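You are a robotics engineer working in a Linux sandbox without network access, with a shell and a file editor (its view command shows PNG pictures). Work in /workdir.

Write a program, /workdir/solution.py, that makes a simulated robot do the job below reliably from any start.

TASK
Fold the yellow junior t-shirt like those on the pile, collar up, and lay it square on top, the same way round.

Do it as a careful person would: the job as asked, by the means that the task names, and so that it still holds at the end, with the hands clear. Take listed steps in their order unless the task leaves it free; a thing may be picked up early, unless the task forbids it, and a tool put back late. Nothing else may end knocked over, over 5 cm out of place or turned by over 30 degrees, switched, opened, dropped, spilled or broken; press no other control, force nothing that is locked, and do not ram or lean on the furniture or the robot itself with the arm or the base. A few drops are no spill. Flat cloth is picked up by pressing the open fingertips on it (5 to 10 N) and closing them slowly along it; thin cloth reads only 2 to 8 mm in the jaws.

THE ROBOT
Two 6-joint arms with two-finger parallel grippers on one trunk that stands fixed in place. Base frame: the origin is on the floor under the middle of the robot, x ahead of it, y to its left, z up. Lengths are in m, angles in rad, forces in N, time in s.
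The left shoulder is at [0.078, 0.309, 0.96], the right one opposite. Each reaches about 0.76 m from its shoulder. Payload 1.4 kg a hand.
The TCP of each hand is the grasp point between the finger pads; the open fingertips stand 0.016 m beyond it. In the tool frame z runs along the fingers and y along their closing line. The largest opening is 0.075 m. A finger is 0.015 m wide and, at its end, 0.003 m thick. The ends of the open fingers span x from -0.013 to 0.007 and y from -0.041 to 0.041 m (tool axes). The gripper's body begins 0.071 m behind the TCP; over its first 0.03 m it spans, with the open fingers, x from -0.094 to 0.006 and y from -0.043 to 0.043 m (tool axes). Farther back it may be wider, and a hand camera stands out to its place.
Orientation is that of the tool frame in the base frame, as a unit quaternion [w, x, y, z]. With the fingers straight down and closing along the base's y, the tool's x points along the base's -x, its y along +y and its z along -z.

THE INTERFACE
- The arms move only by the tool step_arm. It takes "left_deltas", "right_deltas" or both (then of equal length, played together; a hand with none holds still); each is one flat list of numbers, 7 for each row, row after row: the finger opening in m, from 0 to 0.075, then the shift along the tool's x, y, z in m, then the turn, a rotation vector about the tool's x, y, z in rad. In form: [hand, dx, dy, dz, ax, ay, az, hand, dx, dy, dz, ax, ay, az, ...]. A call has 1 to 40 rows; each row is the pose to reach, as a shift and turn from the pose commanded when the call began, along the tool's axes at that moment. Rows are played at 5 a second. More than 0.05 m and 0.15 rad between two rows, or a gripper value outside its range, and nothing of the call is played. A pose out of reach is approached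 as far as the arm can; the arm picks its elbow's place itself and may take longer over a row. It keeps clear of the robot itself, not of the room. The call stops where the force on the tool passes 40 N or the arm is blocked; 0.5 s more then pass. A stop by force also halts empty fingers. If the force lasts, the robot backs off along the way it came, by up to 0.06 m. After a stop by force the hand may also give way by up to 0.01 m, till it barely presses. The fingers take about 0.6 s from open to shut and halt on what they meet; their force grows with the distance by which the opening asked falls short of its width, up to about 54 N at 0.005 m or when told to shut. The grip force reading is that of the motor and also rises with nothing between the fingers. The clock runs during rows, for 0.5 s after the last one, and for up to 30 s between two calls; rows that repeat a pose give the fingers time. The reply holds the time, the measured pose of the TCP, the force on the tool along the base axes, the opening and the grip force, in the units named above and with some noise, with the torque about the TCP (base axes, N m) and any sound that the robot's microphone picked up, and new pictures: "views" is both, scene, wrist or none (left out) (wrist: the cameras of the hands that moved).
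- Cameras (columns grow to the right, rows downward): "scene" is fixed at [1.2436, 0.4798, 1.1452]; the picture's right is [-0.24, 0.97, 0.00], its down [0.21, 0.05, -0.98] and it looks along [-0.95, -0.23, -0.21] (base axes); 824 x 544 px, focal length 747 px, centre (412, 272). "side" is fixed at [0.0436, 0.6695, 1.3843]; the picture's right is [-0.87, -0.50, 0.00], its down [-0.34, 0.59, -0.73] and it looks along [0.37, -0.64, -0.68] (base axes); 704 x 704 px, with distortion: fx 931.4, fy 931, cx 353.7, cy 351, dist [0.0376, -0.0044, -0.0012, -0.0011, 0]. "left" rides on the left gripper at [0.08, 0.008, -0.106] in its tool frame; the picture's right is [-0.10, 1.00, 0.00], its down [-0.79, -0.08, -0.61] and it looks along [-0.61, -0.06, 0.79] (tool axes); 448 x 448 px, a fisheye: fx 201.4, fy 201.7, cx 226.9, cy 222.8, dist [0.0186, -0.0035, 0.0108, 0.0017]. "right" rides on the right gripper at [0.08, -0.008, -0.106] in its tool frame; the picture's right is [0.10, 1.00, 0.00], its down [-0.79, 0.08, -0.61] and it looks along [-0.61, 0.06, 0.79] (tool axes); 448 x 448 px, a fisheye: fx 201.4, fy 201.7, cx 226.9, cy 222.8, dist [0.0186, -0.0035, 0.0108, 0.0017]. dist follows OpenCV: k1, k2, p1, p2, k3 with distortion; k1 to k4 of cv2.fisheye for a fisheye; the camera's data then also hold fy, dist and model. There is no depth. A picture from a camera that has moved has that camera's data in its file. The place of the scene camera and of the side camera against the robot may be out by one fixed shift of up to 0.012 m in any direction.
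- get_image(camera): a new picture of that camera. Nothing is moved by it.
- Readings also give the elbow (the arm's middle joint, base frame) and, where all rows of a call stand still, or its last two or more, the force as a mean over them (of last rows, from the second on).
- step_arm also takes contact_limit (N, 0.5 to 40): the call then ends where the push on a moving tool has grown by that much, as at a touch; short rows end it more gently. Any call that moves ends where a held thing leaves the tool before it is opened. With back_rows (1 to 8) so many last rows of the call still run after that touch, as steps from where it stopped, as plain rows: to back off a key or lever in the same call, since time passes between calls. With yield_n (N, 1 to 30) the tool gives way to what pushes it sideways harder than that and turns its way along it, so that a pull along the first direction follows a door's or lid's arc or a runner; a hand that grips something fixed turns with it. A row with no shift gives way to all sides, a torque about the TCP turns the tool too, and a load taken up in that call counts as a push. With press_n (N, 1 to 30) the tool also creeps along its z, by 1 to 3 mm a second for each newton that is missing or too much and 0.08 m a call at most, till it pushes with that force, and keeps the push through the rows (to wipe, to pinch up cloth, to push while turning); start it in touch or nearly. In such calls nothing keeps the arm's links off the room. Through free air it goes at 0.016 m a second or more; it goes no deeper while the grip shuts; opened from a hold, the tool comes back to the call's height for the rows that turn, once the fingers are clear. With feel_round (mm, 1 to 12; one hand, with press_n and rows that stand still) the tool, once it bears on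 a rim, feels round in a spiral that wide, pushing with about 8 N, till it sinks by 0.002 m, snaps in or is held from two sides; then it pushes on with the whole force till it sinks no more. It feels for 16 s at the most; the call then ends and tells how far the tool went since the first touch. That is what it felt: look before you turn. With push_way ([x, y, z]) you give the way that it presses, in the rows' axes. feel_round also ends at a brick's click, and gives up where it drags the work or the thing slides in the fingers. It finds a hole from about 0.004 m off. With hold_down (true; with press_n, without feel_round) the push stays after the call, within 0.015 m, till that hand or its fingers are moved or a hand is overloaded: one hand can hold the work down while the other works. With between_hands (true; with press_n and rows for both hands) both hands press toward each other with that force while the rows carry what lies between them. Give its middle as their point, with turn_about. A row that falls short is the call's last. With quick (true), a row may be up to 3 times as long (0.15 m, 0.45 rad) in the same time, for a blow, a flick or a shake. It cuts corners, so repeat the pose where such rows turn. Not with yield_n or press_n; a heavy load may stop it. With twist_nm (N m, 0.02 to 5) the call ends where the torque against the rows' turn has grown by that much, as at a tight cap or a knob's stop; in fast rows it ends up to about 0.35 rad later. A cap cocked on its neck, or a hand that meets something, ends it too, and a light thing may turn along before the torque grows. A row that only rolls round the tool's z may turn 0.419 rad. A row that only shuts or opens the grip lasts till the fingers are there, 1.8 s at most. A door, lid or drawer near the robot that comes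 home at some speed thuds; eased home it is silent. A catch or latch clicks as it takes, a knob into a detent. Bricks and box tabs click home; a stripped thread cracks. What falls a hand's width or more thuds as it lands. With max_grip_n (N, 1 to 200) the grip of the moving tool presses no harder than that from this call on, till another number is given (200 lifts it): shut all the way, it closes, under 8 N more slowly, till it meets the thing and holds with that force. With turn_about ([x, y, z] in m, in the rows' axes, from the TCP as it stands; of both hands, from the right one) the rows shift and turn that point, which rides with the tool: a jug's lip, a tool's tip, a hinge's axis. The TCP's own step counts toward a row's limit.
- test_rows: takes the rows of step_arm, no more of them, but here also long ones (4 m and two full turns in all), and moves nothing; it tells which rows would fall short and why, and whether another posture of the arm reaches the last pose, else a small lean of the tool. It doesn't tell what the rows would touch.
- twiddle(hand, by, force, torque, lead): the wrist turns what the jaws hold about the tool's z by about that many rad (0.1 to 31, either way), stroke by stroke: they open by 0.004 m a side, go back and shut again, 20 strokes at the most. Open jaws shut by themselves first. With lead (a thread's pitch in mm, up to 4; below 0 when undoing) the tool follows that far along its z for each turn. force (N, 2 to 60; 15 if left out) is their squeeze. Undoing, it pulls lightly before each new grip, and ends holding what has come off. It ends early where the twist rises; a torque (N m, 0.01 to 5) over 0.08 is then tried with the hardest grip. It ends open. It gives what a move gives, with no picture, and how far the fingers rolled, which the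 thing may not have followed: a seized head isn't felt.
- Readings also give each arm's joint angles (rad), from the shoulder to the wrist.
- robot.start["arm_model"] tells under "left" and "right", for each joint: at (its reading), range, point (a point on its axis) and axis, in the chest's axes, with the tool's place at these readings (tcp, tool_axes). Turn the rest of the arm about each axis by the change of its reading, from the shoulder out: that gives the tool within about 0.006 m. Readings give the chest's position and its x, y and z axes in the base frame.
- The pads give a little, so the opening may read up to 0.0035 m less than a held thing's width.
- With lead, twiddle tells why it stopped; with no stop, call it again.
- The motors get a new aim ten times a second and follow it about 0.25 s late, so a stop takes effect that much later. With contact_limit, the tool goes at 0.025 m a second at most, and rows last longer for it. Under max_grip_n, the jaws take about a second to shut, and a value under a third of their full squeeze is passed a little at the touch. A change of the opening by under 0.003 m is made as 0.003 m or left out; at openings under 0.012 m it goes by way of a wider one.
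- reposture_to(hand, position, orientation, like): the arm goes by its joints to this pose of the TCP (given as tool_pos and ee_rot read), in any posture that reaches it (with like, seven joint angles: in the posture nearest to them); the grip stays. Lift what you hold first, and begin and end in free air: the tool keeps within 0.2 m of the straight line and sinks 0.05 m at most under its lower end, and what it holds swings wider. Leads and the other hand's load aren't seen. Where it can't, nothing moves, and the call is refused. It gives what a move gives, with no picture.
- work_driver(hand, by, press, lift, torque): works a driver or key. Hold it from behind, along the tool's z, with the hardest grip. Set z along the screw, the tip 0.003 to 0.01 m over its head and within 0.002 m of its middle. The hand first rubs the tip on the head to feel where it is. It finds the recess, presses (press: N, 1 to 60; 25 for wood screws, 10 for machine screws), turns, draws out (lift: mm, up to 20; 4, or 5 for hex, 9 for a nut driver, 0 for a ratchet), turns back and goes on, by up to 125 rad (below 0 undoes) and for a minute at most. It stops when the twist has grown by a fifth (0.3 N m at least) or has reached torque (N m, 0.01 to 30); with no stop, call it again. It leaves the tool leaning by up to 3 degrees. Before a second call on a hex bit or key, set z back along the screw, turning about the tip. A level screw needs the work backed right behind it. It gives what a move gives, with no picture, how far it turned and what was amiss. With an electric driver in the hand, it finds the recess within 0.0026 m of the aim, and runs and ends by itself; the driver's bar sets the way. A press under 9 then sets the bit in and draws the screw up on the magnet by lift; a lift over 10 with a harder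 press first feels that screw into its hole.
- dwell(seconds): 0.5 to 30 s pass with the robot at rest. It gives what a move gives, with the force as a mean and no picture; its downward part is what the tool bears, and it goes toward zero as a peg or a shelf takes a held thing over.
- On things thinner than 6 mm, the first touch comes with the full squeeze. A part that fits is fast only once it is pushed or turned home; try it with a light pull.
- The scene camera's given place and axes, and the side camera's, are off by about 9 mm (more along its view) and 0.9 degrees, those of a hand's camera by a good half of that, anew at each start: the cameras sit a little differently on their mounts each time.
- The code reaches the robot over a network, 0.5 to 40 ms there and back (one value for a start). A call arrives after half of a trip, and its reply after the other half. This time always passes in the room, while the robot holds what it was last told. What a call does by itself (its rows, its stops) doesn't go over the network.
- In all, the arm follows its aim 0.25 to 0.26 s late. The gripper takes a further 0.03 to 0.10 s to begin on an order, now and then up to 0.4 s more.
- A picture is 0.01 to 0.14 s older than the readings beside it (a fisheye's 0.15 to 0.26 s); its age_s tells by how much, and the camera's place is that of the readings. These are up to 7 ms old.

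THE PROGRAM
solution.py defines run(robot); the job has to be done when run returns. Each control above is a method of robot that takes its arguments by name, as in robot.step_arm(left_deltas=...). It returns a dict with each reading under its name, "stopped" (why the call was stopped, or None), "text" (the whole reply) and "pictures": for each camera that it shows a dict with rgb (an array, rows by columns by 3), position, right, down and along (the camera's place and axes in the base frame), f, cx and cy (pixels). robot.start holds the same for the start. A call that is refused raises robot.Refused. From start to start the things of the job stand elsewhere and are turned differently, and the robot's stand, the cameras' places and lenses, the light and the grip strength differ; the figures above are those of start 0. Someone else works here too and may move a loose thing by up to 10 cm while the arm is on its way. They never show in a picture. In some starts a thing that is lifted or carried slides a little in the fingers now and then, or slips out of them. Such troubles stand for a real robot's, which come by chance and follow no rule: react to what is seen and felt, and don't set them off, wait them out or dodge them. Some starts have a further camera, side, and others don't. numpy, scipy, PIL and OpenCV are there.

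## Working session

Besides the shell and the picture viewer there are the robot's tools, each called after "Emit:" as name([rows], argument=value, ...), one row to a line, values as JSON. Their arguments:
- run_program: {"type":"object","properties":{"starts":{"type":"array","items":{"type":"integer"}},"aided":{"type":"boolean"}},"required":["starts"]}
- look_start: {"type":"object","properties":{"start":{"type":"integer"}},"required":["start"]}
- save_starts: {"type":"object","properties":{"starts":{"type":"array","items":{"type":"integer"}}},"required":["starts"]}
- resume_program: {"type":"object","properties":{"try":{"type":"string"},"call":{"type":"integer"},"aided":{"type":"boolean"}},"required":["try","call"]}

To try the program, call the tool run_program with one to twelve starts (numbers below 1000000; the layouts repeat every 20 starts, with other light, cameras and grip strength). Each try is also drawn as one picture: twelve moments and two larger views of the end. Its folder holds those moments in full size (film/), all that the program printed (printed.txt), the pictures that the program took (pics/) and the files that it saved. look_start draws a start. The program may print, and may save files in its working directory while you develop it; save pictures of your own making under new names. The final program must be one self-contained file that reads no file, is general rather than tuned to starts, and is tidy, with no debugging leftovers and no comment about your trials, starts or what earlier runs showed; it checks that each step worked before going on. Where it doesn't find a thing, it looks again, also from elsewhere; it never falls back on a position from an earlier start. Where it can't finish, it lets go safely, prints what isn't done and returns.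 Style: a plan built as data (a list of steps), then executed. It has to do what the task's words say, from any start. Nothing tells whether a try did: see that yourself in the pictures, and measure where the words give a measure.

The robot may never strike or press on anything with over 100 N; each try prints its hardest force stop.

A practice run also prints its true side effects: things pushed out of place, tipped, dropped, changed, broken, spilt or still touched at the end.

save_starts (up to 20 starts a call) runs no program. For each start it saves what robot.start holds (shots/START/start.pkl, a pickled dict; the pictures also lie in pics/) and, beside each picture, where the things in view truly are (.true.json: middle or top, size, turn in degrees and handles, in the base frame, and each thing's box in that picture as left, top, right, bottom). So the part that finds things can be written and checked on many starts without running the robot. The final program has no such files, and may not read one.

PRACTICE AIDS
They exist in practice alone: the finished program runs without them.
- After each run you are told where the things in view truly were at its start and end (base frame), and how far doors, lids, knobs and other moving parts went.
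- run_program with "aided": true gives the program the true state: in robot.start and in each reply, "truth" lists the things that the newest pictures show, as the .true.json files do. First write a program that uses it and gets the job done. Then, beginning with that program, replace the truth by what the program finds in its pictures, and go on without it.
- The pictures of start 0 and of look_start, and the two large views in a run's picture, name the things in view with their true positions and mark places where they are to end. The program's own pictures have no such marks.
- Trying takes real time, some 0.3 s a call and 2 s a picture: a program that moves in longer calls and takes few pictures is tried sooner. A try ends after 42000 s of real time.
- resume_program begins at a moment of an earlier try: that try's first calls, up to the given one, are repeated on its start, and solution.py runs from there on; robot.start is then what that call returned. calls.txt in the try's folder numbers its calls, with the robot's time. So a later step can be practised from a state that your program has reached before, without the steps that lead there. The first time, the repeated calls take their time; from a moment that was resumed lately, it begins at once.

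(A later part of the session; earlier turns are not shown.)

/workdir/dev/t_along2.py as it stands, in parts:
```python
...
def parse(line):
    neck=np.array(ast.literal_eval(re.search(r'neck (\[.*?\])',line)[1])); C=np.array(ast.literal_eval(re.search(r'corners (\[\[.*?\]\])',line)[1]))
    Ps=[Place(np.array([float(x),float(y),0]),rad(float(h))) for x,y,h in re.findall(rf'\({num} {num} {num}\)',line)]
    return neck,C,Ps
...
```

View /workdir/v/s.png

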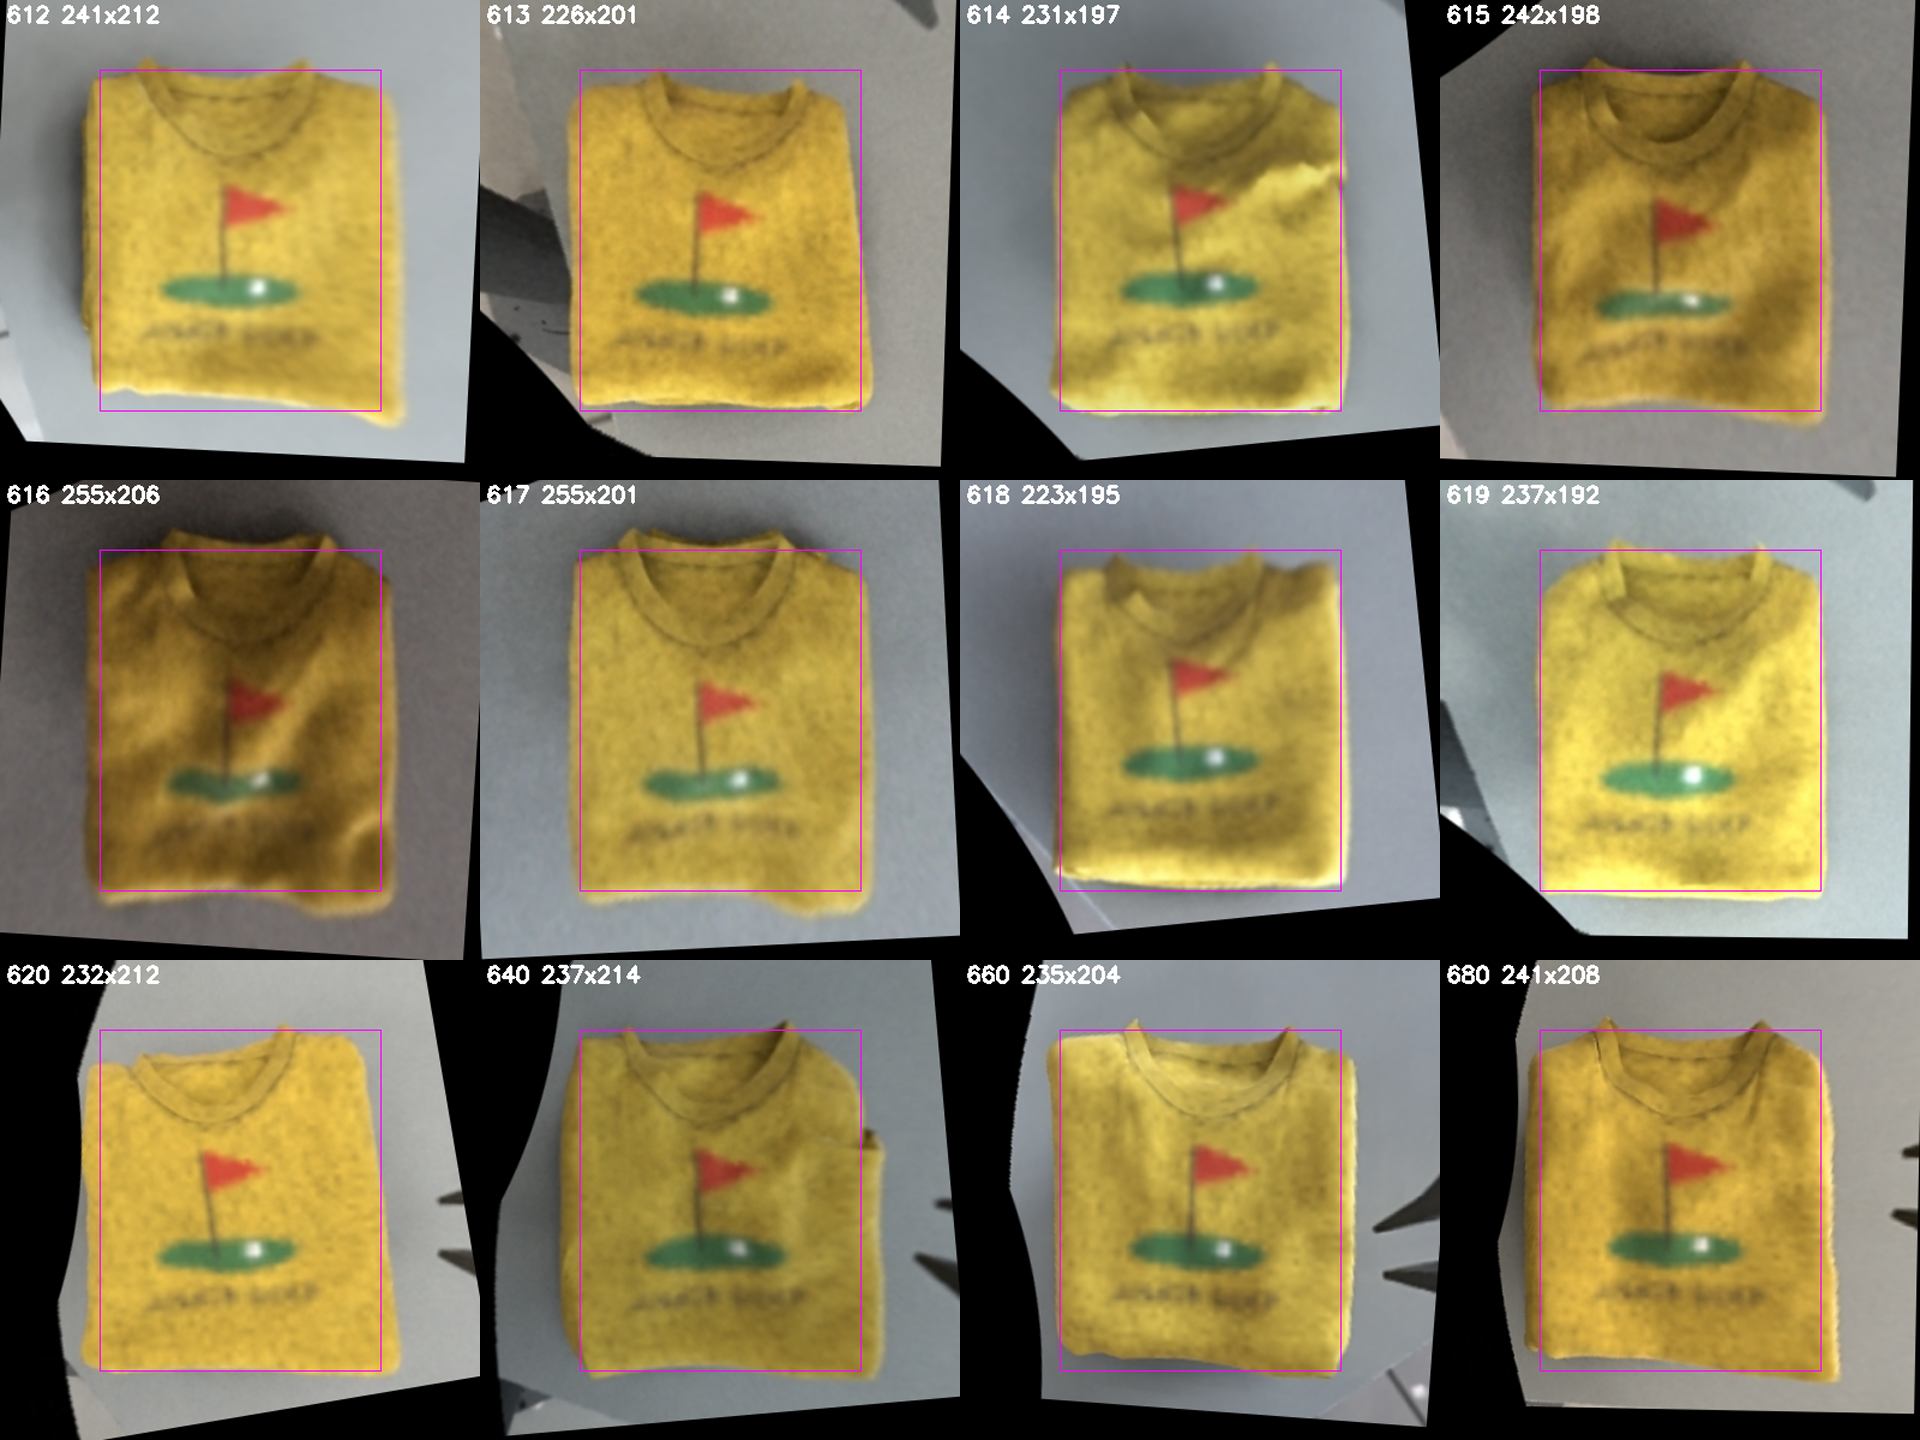

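```bash
cd /workdir; cmp solution.py dev/final_131.py && echo same; grep -n -i "start [0-9]\|trial\|debug\|truth\|open(\|pickle\|DEV\|TODO\|layout\|earlier\|\.log(\|hook" solution.py; tail -48 solution.py; python3 - <<'E'
import ast,re,collections
s=open('/workdir/solution.py').read(); t=ast.parse(s)
names=[n.name for n in ast.walk(t) if isinstance(n,(ast.FunctionDef,ast.ClassDef))]
names+=[x.id for n in ast.walk(t) if isinstance(n,ast.Assign) for g in n.targets for x in ast.walk(g) if isinstance(x,ast.Name) and x.id.isupper()]
print('unused:',[n for n in set(names) if len(re.findall(r'\b'+n+r'\b',s))<2])
E
```

```text
same
658:        tone = np.log(red / green)
725:        for number, earlier in enumerate(self.views):
726:            pairs = shared_landmarks(earlier, view, self.landmarks)
849:    logs = plot.seen(views, [np.log(view.rgb.mean(-1) + 8) for view in views], TABLE)
919:    shades = [np.log(view.rgb[..., :2].mean(-1) + 8) for view in views]
1172:        for away, askew in (misplacement(ends, earlier) for earlier in self.visited):
        if self.home:
            self.find_pile()
            self.push_pile(self.way_back if self.top_print else Pusher(self.arms, self.table, self.home, Pusher.BARE))
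            self.check_pile(self.home, 0.04)


# ---------------------------------------------------------------- the plan

Step = namedtuple("Step", "name action tries")
PLAN = [
    Step("find the pile and the loose shirt", Job.survey, 3),
    Step("make room to spread the shirt", Job.room_to_spread, 3),
    Step("open the shirt out", Job.open_out, 4),
    Step("spread the shirt flat", Job.spread, 4),
    Step("make room to fold it", Job.room_to_fold, 3),
    Step("fold the shirt in half", Job.fold_in_half, 4),
    Step("have all of it on the table", Job.draw_onto_table, 2),
    Step("have the pile where both hands reach it", Job.fetch_pile, 3),
    Step("fold its sides under and lay it on the pile", Job.fold_onto_pile, 4),
    Step("pat the folded shirt even", Job.pat_down, 2),
    Step("slide the pile back to its place", Job.return_pile, 3),
]
ANEW, TIDY_UP = 1, len(PLAN) - 1  # the steps to go on with when the shirt is crumpled, and when a step is given up


def run(robot):
    job = Job(robot)
    failures, undone = dict.fromkeys(PLAN, 0), []
    number = 0
    while number < len(PLAN):
        step = PLAN[number]
        job.failures = failures[step]
        try:
            step.action(job)
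            number += 1
        except (Setback, robot.Refused) as setback:
            print(f"Could not {step.name}: {setback}")
            failures[step] += 1
            if failures[step] == step.tries:
                undone += PLAN[number:max(TIDY_UP, number + 1)]
                number = max(TIDY_UP, number + 1)
            elif isinstance(setback, Crumpled):
                number = ANEW
            try:
                job.free_hands()
            except (Setback, robot.Refused) as trouble:
                print(f"Could not lay the shirt down: {trouble}")
    print("Not done: " + "; ".join(step.name for step in undone) if undone else "The shirt lies folded on the pile.")
unused: ['run']
```

Emit:
run_program(starts=[621,622,623,624,625,626,627,628,629,630,631,632])

```text
start 621: the program ran to its end; ended at 472 s after 190 calls; force stops 0; side effects: none; picture: runs/132_start621/film.png
truly, at the start (base frame, m): yellow junior t-shirt middle [0.387, -0.19, 0.77], its own corners (two of the hem, then the upper outer ends) [[0.351, -0.183, 0.742], [0.386, -0.215, 0.742], [0.403, -0.28, 0.741], [0.408, -0.097, 0.741]], the middle of its top edge [0.452, -0.192, 0.741], 21% lying open; folded yellow t-shirt middle [0.47, -0.466, 0.792], turned -83.0 degrees; folded yellow t-shirt middle [0.471, -0.461, 0.771], turned -82.0 degrees; folded yellow t-shirt middle [0.478, -0.468, 0.75], turned -85.0 degrees
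truly, at the end (base frame, m): yellow junior t-shirt middle [0.453, -0.466, 0.813], its own corners (two of the hem, then the upper outer ends) [[0.531, -0.442, 0.806], [0.52, -0.493, 0.804], [0.451, -0.443, 0.803], [0.493, -0.5, 0.815]], the middle of its top edge [0.575, -0.471, 0.804], 31% lying open; folded yellow t-shirt middle [0.466, -0.462, 0.792], turned -91.0 degrees; folded yellow t-shirt middle [0.467, -0.463, 0.771], turned -90.0 degrees; folded yellow t-shirt middle [0.468, -0.466, 0.75], turned -90.0 degrees; junior price sign middle [0.85, -0.62, 0.805], turned -90.0 degrees
The shirt lies folded on the pile.

start 622: the program ran to its end; ended at 431 s after 177 calls; force stops 0; side effects: none; picture: runs/132_start622/film.png
truly, at the start (base frame, m): yellow junior t-shirt middle [0.389, 0.029, 0.77], its own corners (two of the hem, then the upper outer ends) [[0.353, 0.024, 0.742], [0.397, 0.006, 0.742], [0.436, -0.049, 0.741], [0.376, 0.124, 0.741]], the middle of its top edge [0.451, 0.051, 0.741], 20% lying open; folded yellow t-shirt middle [0.436, -0.319, 0.792], turned -114.0 degrees; folded yellow t-shirt middle [0.433, -0.317, 0.771], turned -113.0 degrees; folded yellow t-shirt middle [0.436, -0.323, 0.75], turned -115.0 degrees
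truly, at the end (base frame, m): yellow junior t-shirt middle [0.434, -0.324, 0.813], its own corners (two of the hem, then the upper outer ends) [[0.522, -0.337, 0.804], [0.477, -0.392, 0.806], [0.456, -0.334, 0.803], [0.452, -0.37, 0.814]], the middle of its top edge [0.538, -0.381, 0.804], 32% lying open; folded yellow t-shirt middle [0.439, -0.327, 0.792], turned -121.0 degrees; folded yellow t-shirt middle [0.437, -0.323, 0.771], turned -120.0 degrees; folded yellow t-shirt middle [0.438, -0.327, 0.75], turned -120.0 degrees
The shirt lies folded on the pile.

start 623: the program ran to its end; ended at 486 s after 201 calls; force stops 0; side effects: none; picture: runs/132_start623/film.png
truly, at the start (base frame, m): yellow junior t-shirt middle [0.59, -0.16, 0.77], its own corners (two of the hem, then the upper outer ends) [[0.555, -0.171, 0.742], [0.601, -0.181, 0.742], [0.648, -0.231, 0.741], [0.563, -0.068, 0.741]], the middle of its top edge [0.648, -0.13, 0.741], 21% lying open; folded yellow t-shirt middle [0.514, -0.533, 0.792], turned -102.0 degrees; folded yellow t-shirt middle [0.512, -0.54, 0.771], turned -101.0 degrees; folded yellow t-shirt middle [0.517, -0.545, 0.75], turned -103.0 degrees
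truly, at the end (base frame, m): yellow junior t-shirt middle [0.503, -0.528, 0.813], its own corners (two of the hem, then the upper outer ends) [[0.595, -0.522, 0.804], [0.581, -0.57, 0.804], [0.548, -0.523, 0.803], [0.497, -0.569, 0.813]], the middle of its top edge [0.621, -0.527, 0.8], 30% lying open; folded yellow t-shirt middle [0.504, -0.522, 0.792], turned -101.0 degrees; folded yellow t-shirt middle [0.502, -0.53, 0.771], turned -100.0 degrees; folded yellow t-shirt middle [0.507, -0.535, 0.75], turned -100.0 degrees
The shirt lies folded on the pile.

start 624: the program ran to its end; ended at 449 s after 196 calls; force stops 0; side effects: none; picture: runs/132_start624/film.png
truly, at the start (base frame, m): yellow junior t-shirt middle [0.45, 0.074, 0.77], its own corners (two of the hem, then the upper outer ends) [[0.423, 0.049, 0.742], [0.469, 0.059, 0.742], [0.532, 0.033, 0.741], [0.387, 0.146, 0.741]], the middle of its top edge [0.49, 0.125, 0.741], 20% lying open
truly, at the end (base frame, m): yellow junior t-shirt middle [0.676, -0.101, 0.814], its own corners (two of the hem, then the upper outer ends) [[0.675, -0.009, 0.817], [0.718, -0.067, 0.809], [0.679, -0.094, 0.803], [0.734, -0.086, 0.817]], the middle of its top edge [0.755, -0.013, 0.804], 31% lying open; folded yellow t-shirt middle [0.685, -0.09, 0.792], turned -41.0 degrees; folded yellow t-shirt middle [0.685, -0.087, 0.771], turned -40.0 degrees; folded yellow t-shirt middle [0.688, -0.085, 0.75], turned -39.0 degrees
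The shirt lies folded on the pile.

start 625: the program ran to its end; ended at 461 s after 178 calls; force stops 0; side effects: none; picture: runs/132_start625/film.png
truly, at the start (base frame, m): yellow junior t-shirt middle [0.426, -0.106, 0.77], its own corners (two of the hem, then the upper outer ends) [[0.39, -0.107, 0.742], [0.432, -0.129, 0.742], [0.464, -0.189, 0.741], [0.423, -0.01, 0.741]], the middle of its top edge [0.49, -0.091, 0.741], 21% lying open; folded yellow t-shirt middle [0.467, -0.351, 0.792], turned -78.0 degrees; folded yellow t-shirt middle [0.467, -0.347, 0.771], turned -77.0 degrees; folded yellow t-shirt middle [0.475, -0.35, 0.75], turned -80.0 degrees
truly, at the end (base frame, m): yellow junior t-shirt middle [0.465, -0.353, 0.814], its own corners (two of the hem, then the upper outer ends) [[0.519, -0.3, 0.807], [0.538, -0.358, 0.81], [0.495, -0.351, 0.803], [0.51, -0.376, 0.814]], the middle of its top edge [0.584, -0.317, 0.801], 31% lying open; folded yellow t-shirt middle [0.47, -0.352, 0.792], turned -79.0 degrees; folded yellow t-shirt middle [0.472, -0.347, 0.771], turned -78.0 degrees; folded yellow t-shirt middle [0.476, -0.35, 0.75], turned -78.0 degrees
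The shirt lies folded on the pile.

start 626: the program ran to its end; ended at 510 s after 239 calls; force stops 0; side effects: none; picture: runs/132_start626/film.png
truly, at the start (base frame, m): yellow junior t-shirt middle [0.441, 0.092, 0.77], its own corners (two of the hem, then the upper outer ends) [[0.41, 0.074, 0.742], [0.457, 0.073, 0.742], [0.513, 0.035, 0.741], [0.395, 0.176, 0.741]], the middle of its top edge [0.491, 0.134, 0.741], 21% lying open
truly, at the end (base frame, m): yellow junior t-shirt middle [0.667, 0.019, 0.814], its own corners (two of the hem, then the upper outer ends) [[0.714, 0.093, 0.813], [0.707, 0.041, 0.804], [0.645, 0.012, 0.808], [0.707, 0.112, 0.809]], the middle of its top edge [0.789, 0.067, 0.804], 32% lying open; folded yellow t-shirt middle [0.684, 0.026, 0.792], turned -59.0 degrees; folded yellow t-shirt middle [0.688, 0.022, 0.771], turned -58.0 degrees; folded yellow t-shirt middle [0.693, 0.02, 0.75], turned -59.0 degrees
The shirt lies folded on the pile.

start 627: the program ran to its end; ended at 382 s after 164 calls; force stops 0; side effects: none; picture: runs/132_start627/film.png
truly, at the start (base frame, m): yellow junior t-shirt middle [0.558, 0.028, 0.77], its own corners (two of the hem, then the upper outer ends) [[0.527, 0.009, 0.742], [0.574, 0.01, 0.742], [0.632, -0.026, 0.741], [0.509, 0.11, 0.741]], the middle of its top edge [0.606, 0.072, 0.741], 20% lying open; folded yellow t-shirt middle [0.557, -0.33, 0.792], turned -103.0 degrees; folded yellow t-shirt middle [0.555, -0.336, 0.771], turned -102.0 degrees
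truly, at the end (base frame, m): yellow junior t-shirt middle [0.574, -0.34, 0.814], its own corners (two of the hem, then the upper outer ends) [[0.662, -0.315, 0.805], [0.632, -0.384, 0.811], [0.591, -0.326, 0.803], [0.615, -0.373, 0.814]], the middle of its top edge [0.7, -0.36, 0.804], 32% lying open; folded yellow t-shirt middle [0.586, -0.334, 0.792], turned -96.0 degrees; folded yellow t-shirt middle [0.585, -0.338, 0.771], turned -95.0 degrees; folded yellow t-shirt middle [0.585, -0.339, 0.75], turned -92.0 degrees
The shirt lies folded on the pile.

start 628: the program ran to its end; ended at 509 s after 236 calls; force stops 2, the hardest at 44 N; side effects: none; picture: runs/132_start628/film.png
truly, at the start (base frame, m): yellow junior t-shirt middle [0.572, -0.162, 0.77], its own corners (two of the hem, then the upper outer ends) [[0.536, -0.16, 0.742], [0.575, -0.186, 0.742], [0.602, -0.248, 0.741], [0.578, -0.066, 0.741]], the middle of its top edge [0.637, -0.153, 0.741], 21% lying open; folded yellow t-shirt middle [0.553, -0.465, 0.792], turned -115.0 degrees; folded yellow t-shirt middle [0.55, -0.461, 0.771], turned -114.0 degrees; folded yellow t-shirt middle [0.553, -0.468, 0.75], turned -117.0 degrees
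truly, at the end (base frame, m): yellow junior t-shirt middle [0.546, -0.484, 0.813], its own corners (two of the hem, then the upper outer ends) [[0.62, -0.497, 0.804], [0.607, -0.549, 0.804], [0.569, -0.475, 0.803], [0.568, -0.532, 0.812]], the middle of its top edge [0.66, -0.525, 0.804], 31% lying open; folded yellow t-shirt middle [0.559, -0.483, 0.792], turned -112.0 degrees; folded yellow t-shirt middle [0.557, -0.482, 0.771], turned -112.0 degrees; folded yellow t-shirt middle [0.561, -0.487, 0.75], turned -111.0 degrees
Could not slide the pile back to its place: a move ended early (stopped in row 3 (right hand): the force on the tool passed its limit at 44 N (the readings are from after the stop); the commanded pose is now the measured one)
Could not slide the pile back to its place: a move ended early (stopped in row 1 (right hand): the force on the tool passed its limit at 40 N (the readings are from after the stop); the commanded pose is now the measured one)
The shirt lies folded on the pile.

start 629: the program ran to its end; ended at 444 s after 190 calls; force stops 0; side effects: none; picture: runs/132_start629/film.png
truly, at the start (base frame, m): yellow junior t-shirt middle [0.399, -0.022, 0.77], its own corners (two of the hem, then the upper outer ends) [[0.367, -0.041, 0.742], [0.415, -0.041, 0.742], [0.471, -0.079, 0.741], [0.352, 0.061, 0.741]], the middle of its top edge [0.449, 0.019, 0.741], 21% lying open; folded yellow t-shirt middle [0.393, -0.268, 0.792], turned -77.0 degrees; folded yellow t-shirt middle [0.393, -0.265, 0.771], turned -76.0 degrees; folded yellow t-shirt middle [0.4, -0.268, 0.75], turned -78.0 degrees
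truly, at the end (base frame, m): yellow junior t-shirt middle [0.377, -0.276, 0.814], its own corners (two of the hem, then the upper outer ends) [[0.445, -0.216, 0.806], [0.431, -0.287, 0.816], [0.391, -0.273, 0.803], [0.428, -0.288, 0.819]], the middle of its top edge [0.498, -0.251, 0.804], 32% lying open; folded yellow t-shirt middle [0.389, -0.272, 0.792], turned -80.0 degrees; folded yellow t-shirt middle [0.39, -0.267, 0.771], turned -79.0 degrees; folded yellow t-shirt middle [0.394, -0.27, 0.75], turned -79.0 degrees
The shirt lies folded on the pile.

start 630: the program ran to its end; ended at 440 s after 176 calls; force stops 0; side effects: none; picture: runs/132_start630/film.png
truly, at the start (base frame, m): yellow junior t-shirt middle [0.37, -0.038, 0.77], its own corners (two of the hem, then the upper outer ends) [[0.334, -0.039, 0.742], [0.374, -0.062, 0.742], [0.405, -0.123, 0.741], [0.371, 0.057, 0.741]], the middle of its top edge [0.434, -0.027, 0.741], 20% lying open; folded yellow t-shirt middle [0.43, -0.311, 0.792], turned -92.0 degrees; folded yellow t-shirt middle [0.429, -0.311, 0.771], turned -91.0 degrees; folded yellow t-shirt middle [0.434, -0.319, 0.75], turned -93.0 degrees
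truly, at the end (base frame, m): yellow junior t-shirt middle [0.422, -0.318, 0.813], its own corners (two of the hem, then the upper outer ends) [[0.509, -0.295, 0.807], [0.485, -0.349, 0.804], [0.424, -0.314, 0.804], [0.467, -0.355, 0.812]], the middle of its top edge [0.546, -0.336, 0.804], 32% lying open; folded yellow t-shirt middle [0.435, -0.316, 0.792], turned -94.0 degrees; folded yellow t-shirt middle [0.435, -0.319, 0.771], turned -93.0 degrees; folded yellow t-shirt middle [0.439, -0.323, 0.75], turned -94.0 degrees
The shirt lies folded on the pile.

start 631: the program ran to its end; ended at 466 s after 196 calls; force stops 0; side effects: none; picture: runs/132_start631/film.png
truly, at the start (base frame, m): yellow junior t-shirt middle [0.518, -0.159, 0.77], its own corners (two of the hem, then the upper outer ends) [[0.483, -0.168, 0.742], [0.528, -0.18, 0.742], [0.573, -0.231, 0.741], [0.493, -0.066, 0.741]], the middle of its top edge [0.577, -0.13, 0.741], 21% lying open; folded yellow t-shirt middle [0.543, -0.444, 0.792], turned -59.0 degrees; folded yellow t-shirt middle [0.541, -0.449, 0.771], turned -58.0 degrees; folded yellow t-shirt middle [0.549, -0.45, 0.75], turned -61.0 degrees
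truly, at the end (base frame, m): yellow junior t-shirt middle [0.539, -0.439, 0.813], its own corners (two of the hem, then the upper outer ends) [[0.599, -0.368, 0.804], [0.613, -0.414, 0.804], [0.559, -0.411, 0.803], [0.572, -0.467, 0.812]], the middle of its top edge [0.632, -0.365, 0.802], 31% lying open; folded yellow t-shirt middle [0.537, -0.431, 0.792], turned -59.0 degrees; folded yellow t-shirt middle [0.535, -0.435, 0.771], turned -58.0 degrees; folded yellow t-shirt middle [0.54, -0.432, 0.75], turned -56.0 degrees; junior price sign middle [0.95, -0.57, 0.805], turned -90.0 degrees
Could not open the shirt out: a hand got too little cloth or too much
The shirt lies folded on the pile.

start 632: the program ran to its end; ended at 459 s after 197 calls; force stops 0; side effects: none; picture: runs/132_start632/film.png
truly, at the start (base frame, m): yellow junior t-shirt middle [0.428, -0.197, 0.77], its own corners (two of the hem, then the upper outer ends) [[0.393, -0.207, 0.742], [0.438, -0.22, 0.742], [0.482, -0.271, 0.741], [0.405, -0.105, 0.741]], the middle of its top edge [0.487, -0.17, 0.741], 21% lying open; folded yellow t-shirt middle [0.477, -0.478, 0.792], turned -86.0 degrees; folded yellow t-shirt middle [0.478, -0.475, 0.771], turned -85.0 degrees; folded yellow t-shirt middle [0.484, -0.482, 0.75], turned -88.0 degrees
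truly, at the end (base frame, m): yellow junior t-shirt middle [0.439, -0.478, 0.814], its own corners (two of the hem, then the upper outer ends) [[0.512, -0.425, 0.811], [0.505, -0.487, 0.811], [0.452, -0.467, 0.803], [0.481, -0.497, 0.818]], the middle of its top edge [0.564, -0.475, 0.803], 32% lying open; folded yellow t-shirt middle [0.447, -0.47, 0.792], turned -89.0 degrees; folded yellow t-shirt middle [0.449, -0.468, 0.771], turned -88.0 degrees; folded yellow t-shirt middle [0.45, -0.472, 0.75], turned -88.0 degrees
The shirt lies folded on the pile.
```

```bash
cd /workdir; rm -f v/s.png; cd dev; python3 judge2.py 480 132; cat > /tmp/t132.py <<'E'
import numpy as np
D={621:([.453,-.466],[.575,-.471,.804],[.466,-.462],-91),622:([.434,-.324],[.538,-.381,.804],[.439,-.327],-121),623:([.503,-.528],[.621,-.527,.8],[.504,-.522],-101),
624:([.676,-.101],[.755,-.013,.804],[.685,-.09],-41),625:([.465,-.353],[.584,-.317,.801],[.47,-.352],-79),626:([.667,.019],[.789,.067,.804],[.684,.026],-59),
627:([.574,-.34],[.7,-.36,.804],[.586,-.334],-96),628:([.546,-.484],[.66,-.525,.804],[.559,-.483],-112),629:([.377,-.276],[.498,-.251,.804],[.389,-.272],-80),
630:([.422,-.318],[.546,-.336,.804],[.435,-.316],-94),631:([.539,-.439],[.632,-.365,.802],[.537,-.431],-59),632:([.439,-.478],[.564,-.475,.803],[.447,-.47],-89)}
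for s,(m,n,p,t) in D.items():
    h=np.radians(t+90); R=np.array([[np.cos(h),np.sin(h)],[-np.sin(h),np.cos(h)]])
    a=R@(np.array(m)-p)*1e3; b=R@(np.array(n[:2])-p)*1e3
    print(s,'middle',a.round(),'neck',b.round(),n[2],'turn %.0f'%np.degrees(np.arctan2(*(b-a)[::-1])))
E
python3 /tmp/t132.py; tail -75 ../runs/132_start628/calls.txt | tr '\n' ';'; echo; ls ../runs/132_start628/pics | grep right.png | tail -10
```

```text
621 [1.03 227x199] [1.06 218x201] [1.07 247x207] [1.36 228x202] [1.52 228x200] green/flag 1.529
622 [0.49 224x201] [0.52 249x214] [0.61 236x215] [0.74 220x204] [0.84 222x203] green/flag 1.523
623 [0.62 212x192] [0.81 219x206] [0.89 214x195] [1.42 210x191] [1.75 207x191] green/flag 1.618
624 [0.46 220x195] [0.46 220x194] [0.65 254x197] [0.99 251x203] [1.00 269x205] green/flag 1.519
625 [0.62 242x210] [1.05 226x198] [1.06 225x203] [1.21 224x198] [1.70 226x199] green/flag 1.535
626 [0.68 245x195] [0.71 252x195] [0.74 241x193] [0.87 238x202] [1.23 237x190] green/flag 1.606
627 [0.55 238x322] [0.64 277x210] [0.68 233x205] [0.75 242x203] [0.87 268x221] green/flag 1.600
628 [0.31 227x198] [0.35 227x198] [0.35 224x195] [0.70 228x199] [0.80 224x193] green/flag 1.542
629 [0.65 242x204] [0.75 249x216] [0.88 235x206] [0.95 239x200] [1.45 233x204] green/flag 1.553
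630 [0.32 234x210] [0.64 235x209] [0.73 277x211] [0.84 248x220] [1.30 228x205] green/flag 1.598
631 [0.65 241x213] [0.69 248x198] [0.82 241x198] [0.89 235x195] [1.85 230x194] green/flag 1.519
632 [0.76 232x208] [1.00 232x200] [1.65 232x198] [1.68 230x198] [1.95 228x200] green/flag 1.598
621 middle [-13.  -4.] neck [109.  -7.] 0.804 turn -1
622 middle [-6. -0.] neck [113.   5.] 0.804 turn 2
623 middle [ 0. -6.] neck [116.  17.] 0.8 turn 11
624 middle [-14.  -0.] neck [104.  -2.] 0.804 turn -1
625 middle [-5. -0.] neck [119.  13.] 0.801 turn 6
626 middle [-18.   3.] neck [111. -19.] 0.804 turn -10
627 middle [-11.  -7.] neck [116. -14.] 0.804 turn -3
628 middle [-12.  -6.] neck [109.  -1.] 0.804 turn 2
629 middle [-13.  -2.] neck [111.   2.] 0.804 turn 2
630 middle [-13.  -3.] neck [112. -12.] 0.804 turn -4
631 middle [-2. -8.] neck [115.   8.] 0.802 turn 8
632 middle [-8. -8.] neck [117.  -7.] 0.803 turn 0
162 409.6 s step_arm;163 415.9 s step_arm;164 417.8 s step_arm;165 418.9 s step_arm;166 419.6 s step_arm;167 420.3 s step_arm;168 421.2 s step_arm;169 422.4 s step_arm;170 423.5 s step_arm;171 424.4 s step_arm;172 425.3 s step_arm;173 426.2 s step_arm;174 427.5 s step_arm;175 429.4 s step_arm;176 432.0 s step_arm;177 434.6 s step_arm;178 436.5 s step_arm;179 437.7 s step_arm;180 438.4 s step_arm;181 439.1 s step_arm;182 440.0 s step_arm;183 441.1 s step_arm;184 442.4 s step_arm;185 443.8 s step_arm;186 445.1 s step_arm;187 446.2 s step_arm;188 447.7 s step_arm;189 449.6 s step_arm;190 451.3 s step_arm;191 453.0 s step_arm;192 454.9 s step_arm;193 456.0 s step_arm;194 456.7 s step_arm;195 457.4 s step_arm;196 458.4 s step_arm;197 459.5 s step_arm;198 460.5 s step_arm;199 461.2 s reposture_to;200 463.1 s step_arm;201 465.1 s step_arm;202 466.7 s step_arm;203 468.6 s step_arm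;204 469.7 s step_arm;205 470.6 s step_arm;206 471.4 s reposture_to;207 473.1 s step_arm;208 475.0 s step_arm;209 476.8 s step_arm;210 478.7 s step_arm;211 479.8 s step_arm;212 480.5 s step_arm;213 481.2 s step_arm;214 482.3 s step_arm;215 483.4 s step_arm;216 484.6 s step_arm;217 485.5 s step_arm;218 486.4 s step_arm;219 487.3 s step_arm;220 488.6 s step_arm;221 490.6 s step_arm;222 491.9 s step_arm;223 493.7 s step_arm;224 495.7 s step_arm;225 496.8 s step_arm;226 497.5 s step_arm;227 498.2 s step_arm;228 499.1 s step_arm;229 500.2 s step_arm;230 501.3 s step_arm;231 502.2 s step_arm;232 503.4 s step_arm;233 504.3 s step_arm;234 505.6 s step_arm;235 507.3 s step_arm;236 509.3 s step_arm;
181_right.png
182_right.png
183_right.png
198_right.png
213_right.png
228_right.png
240_right.png
247_right.png
262_right.png
277_right.png
```

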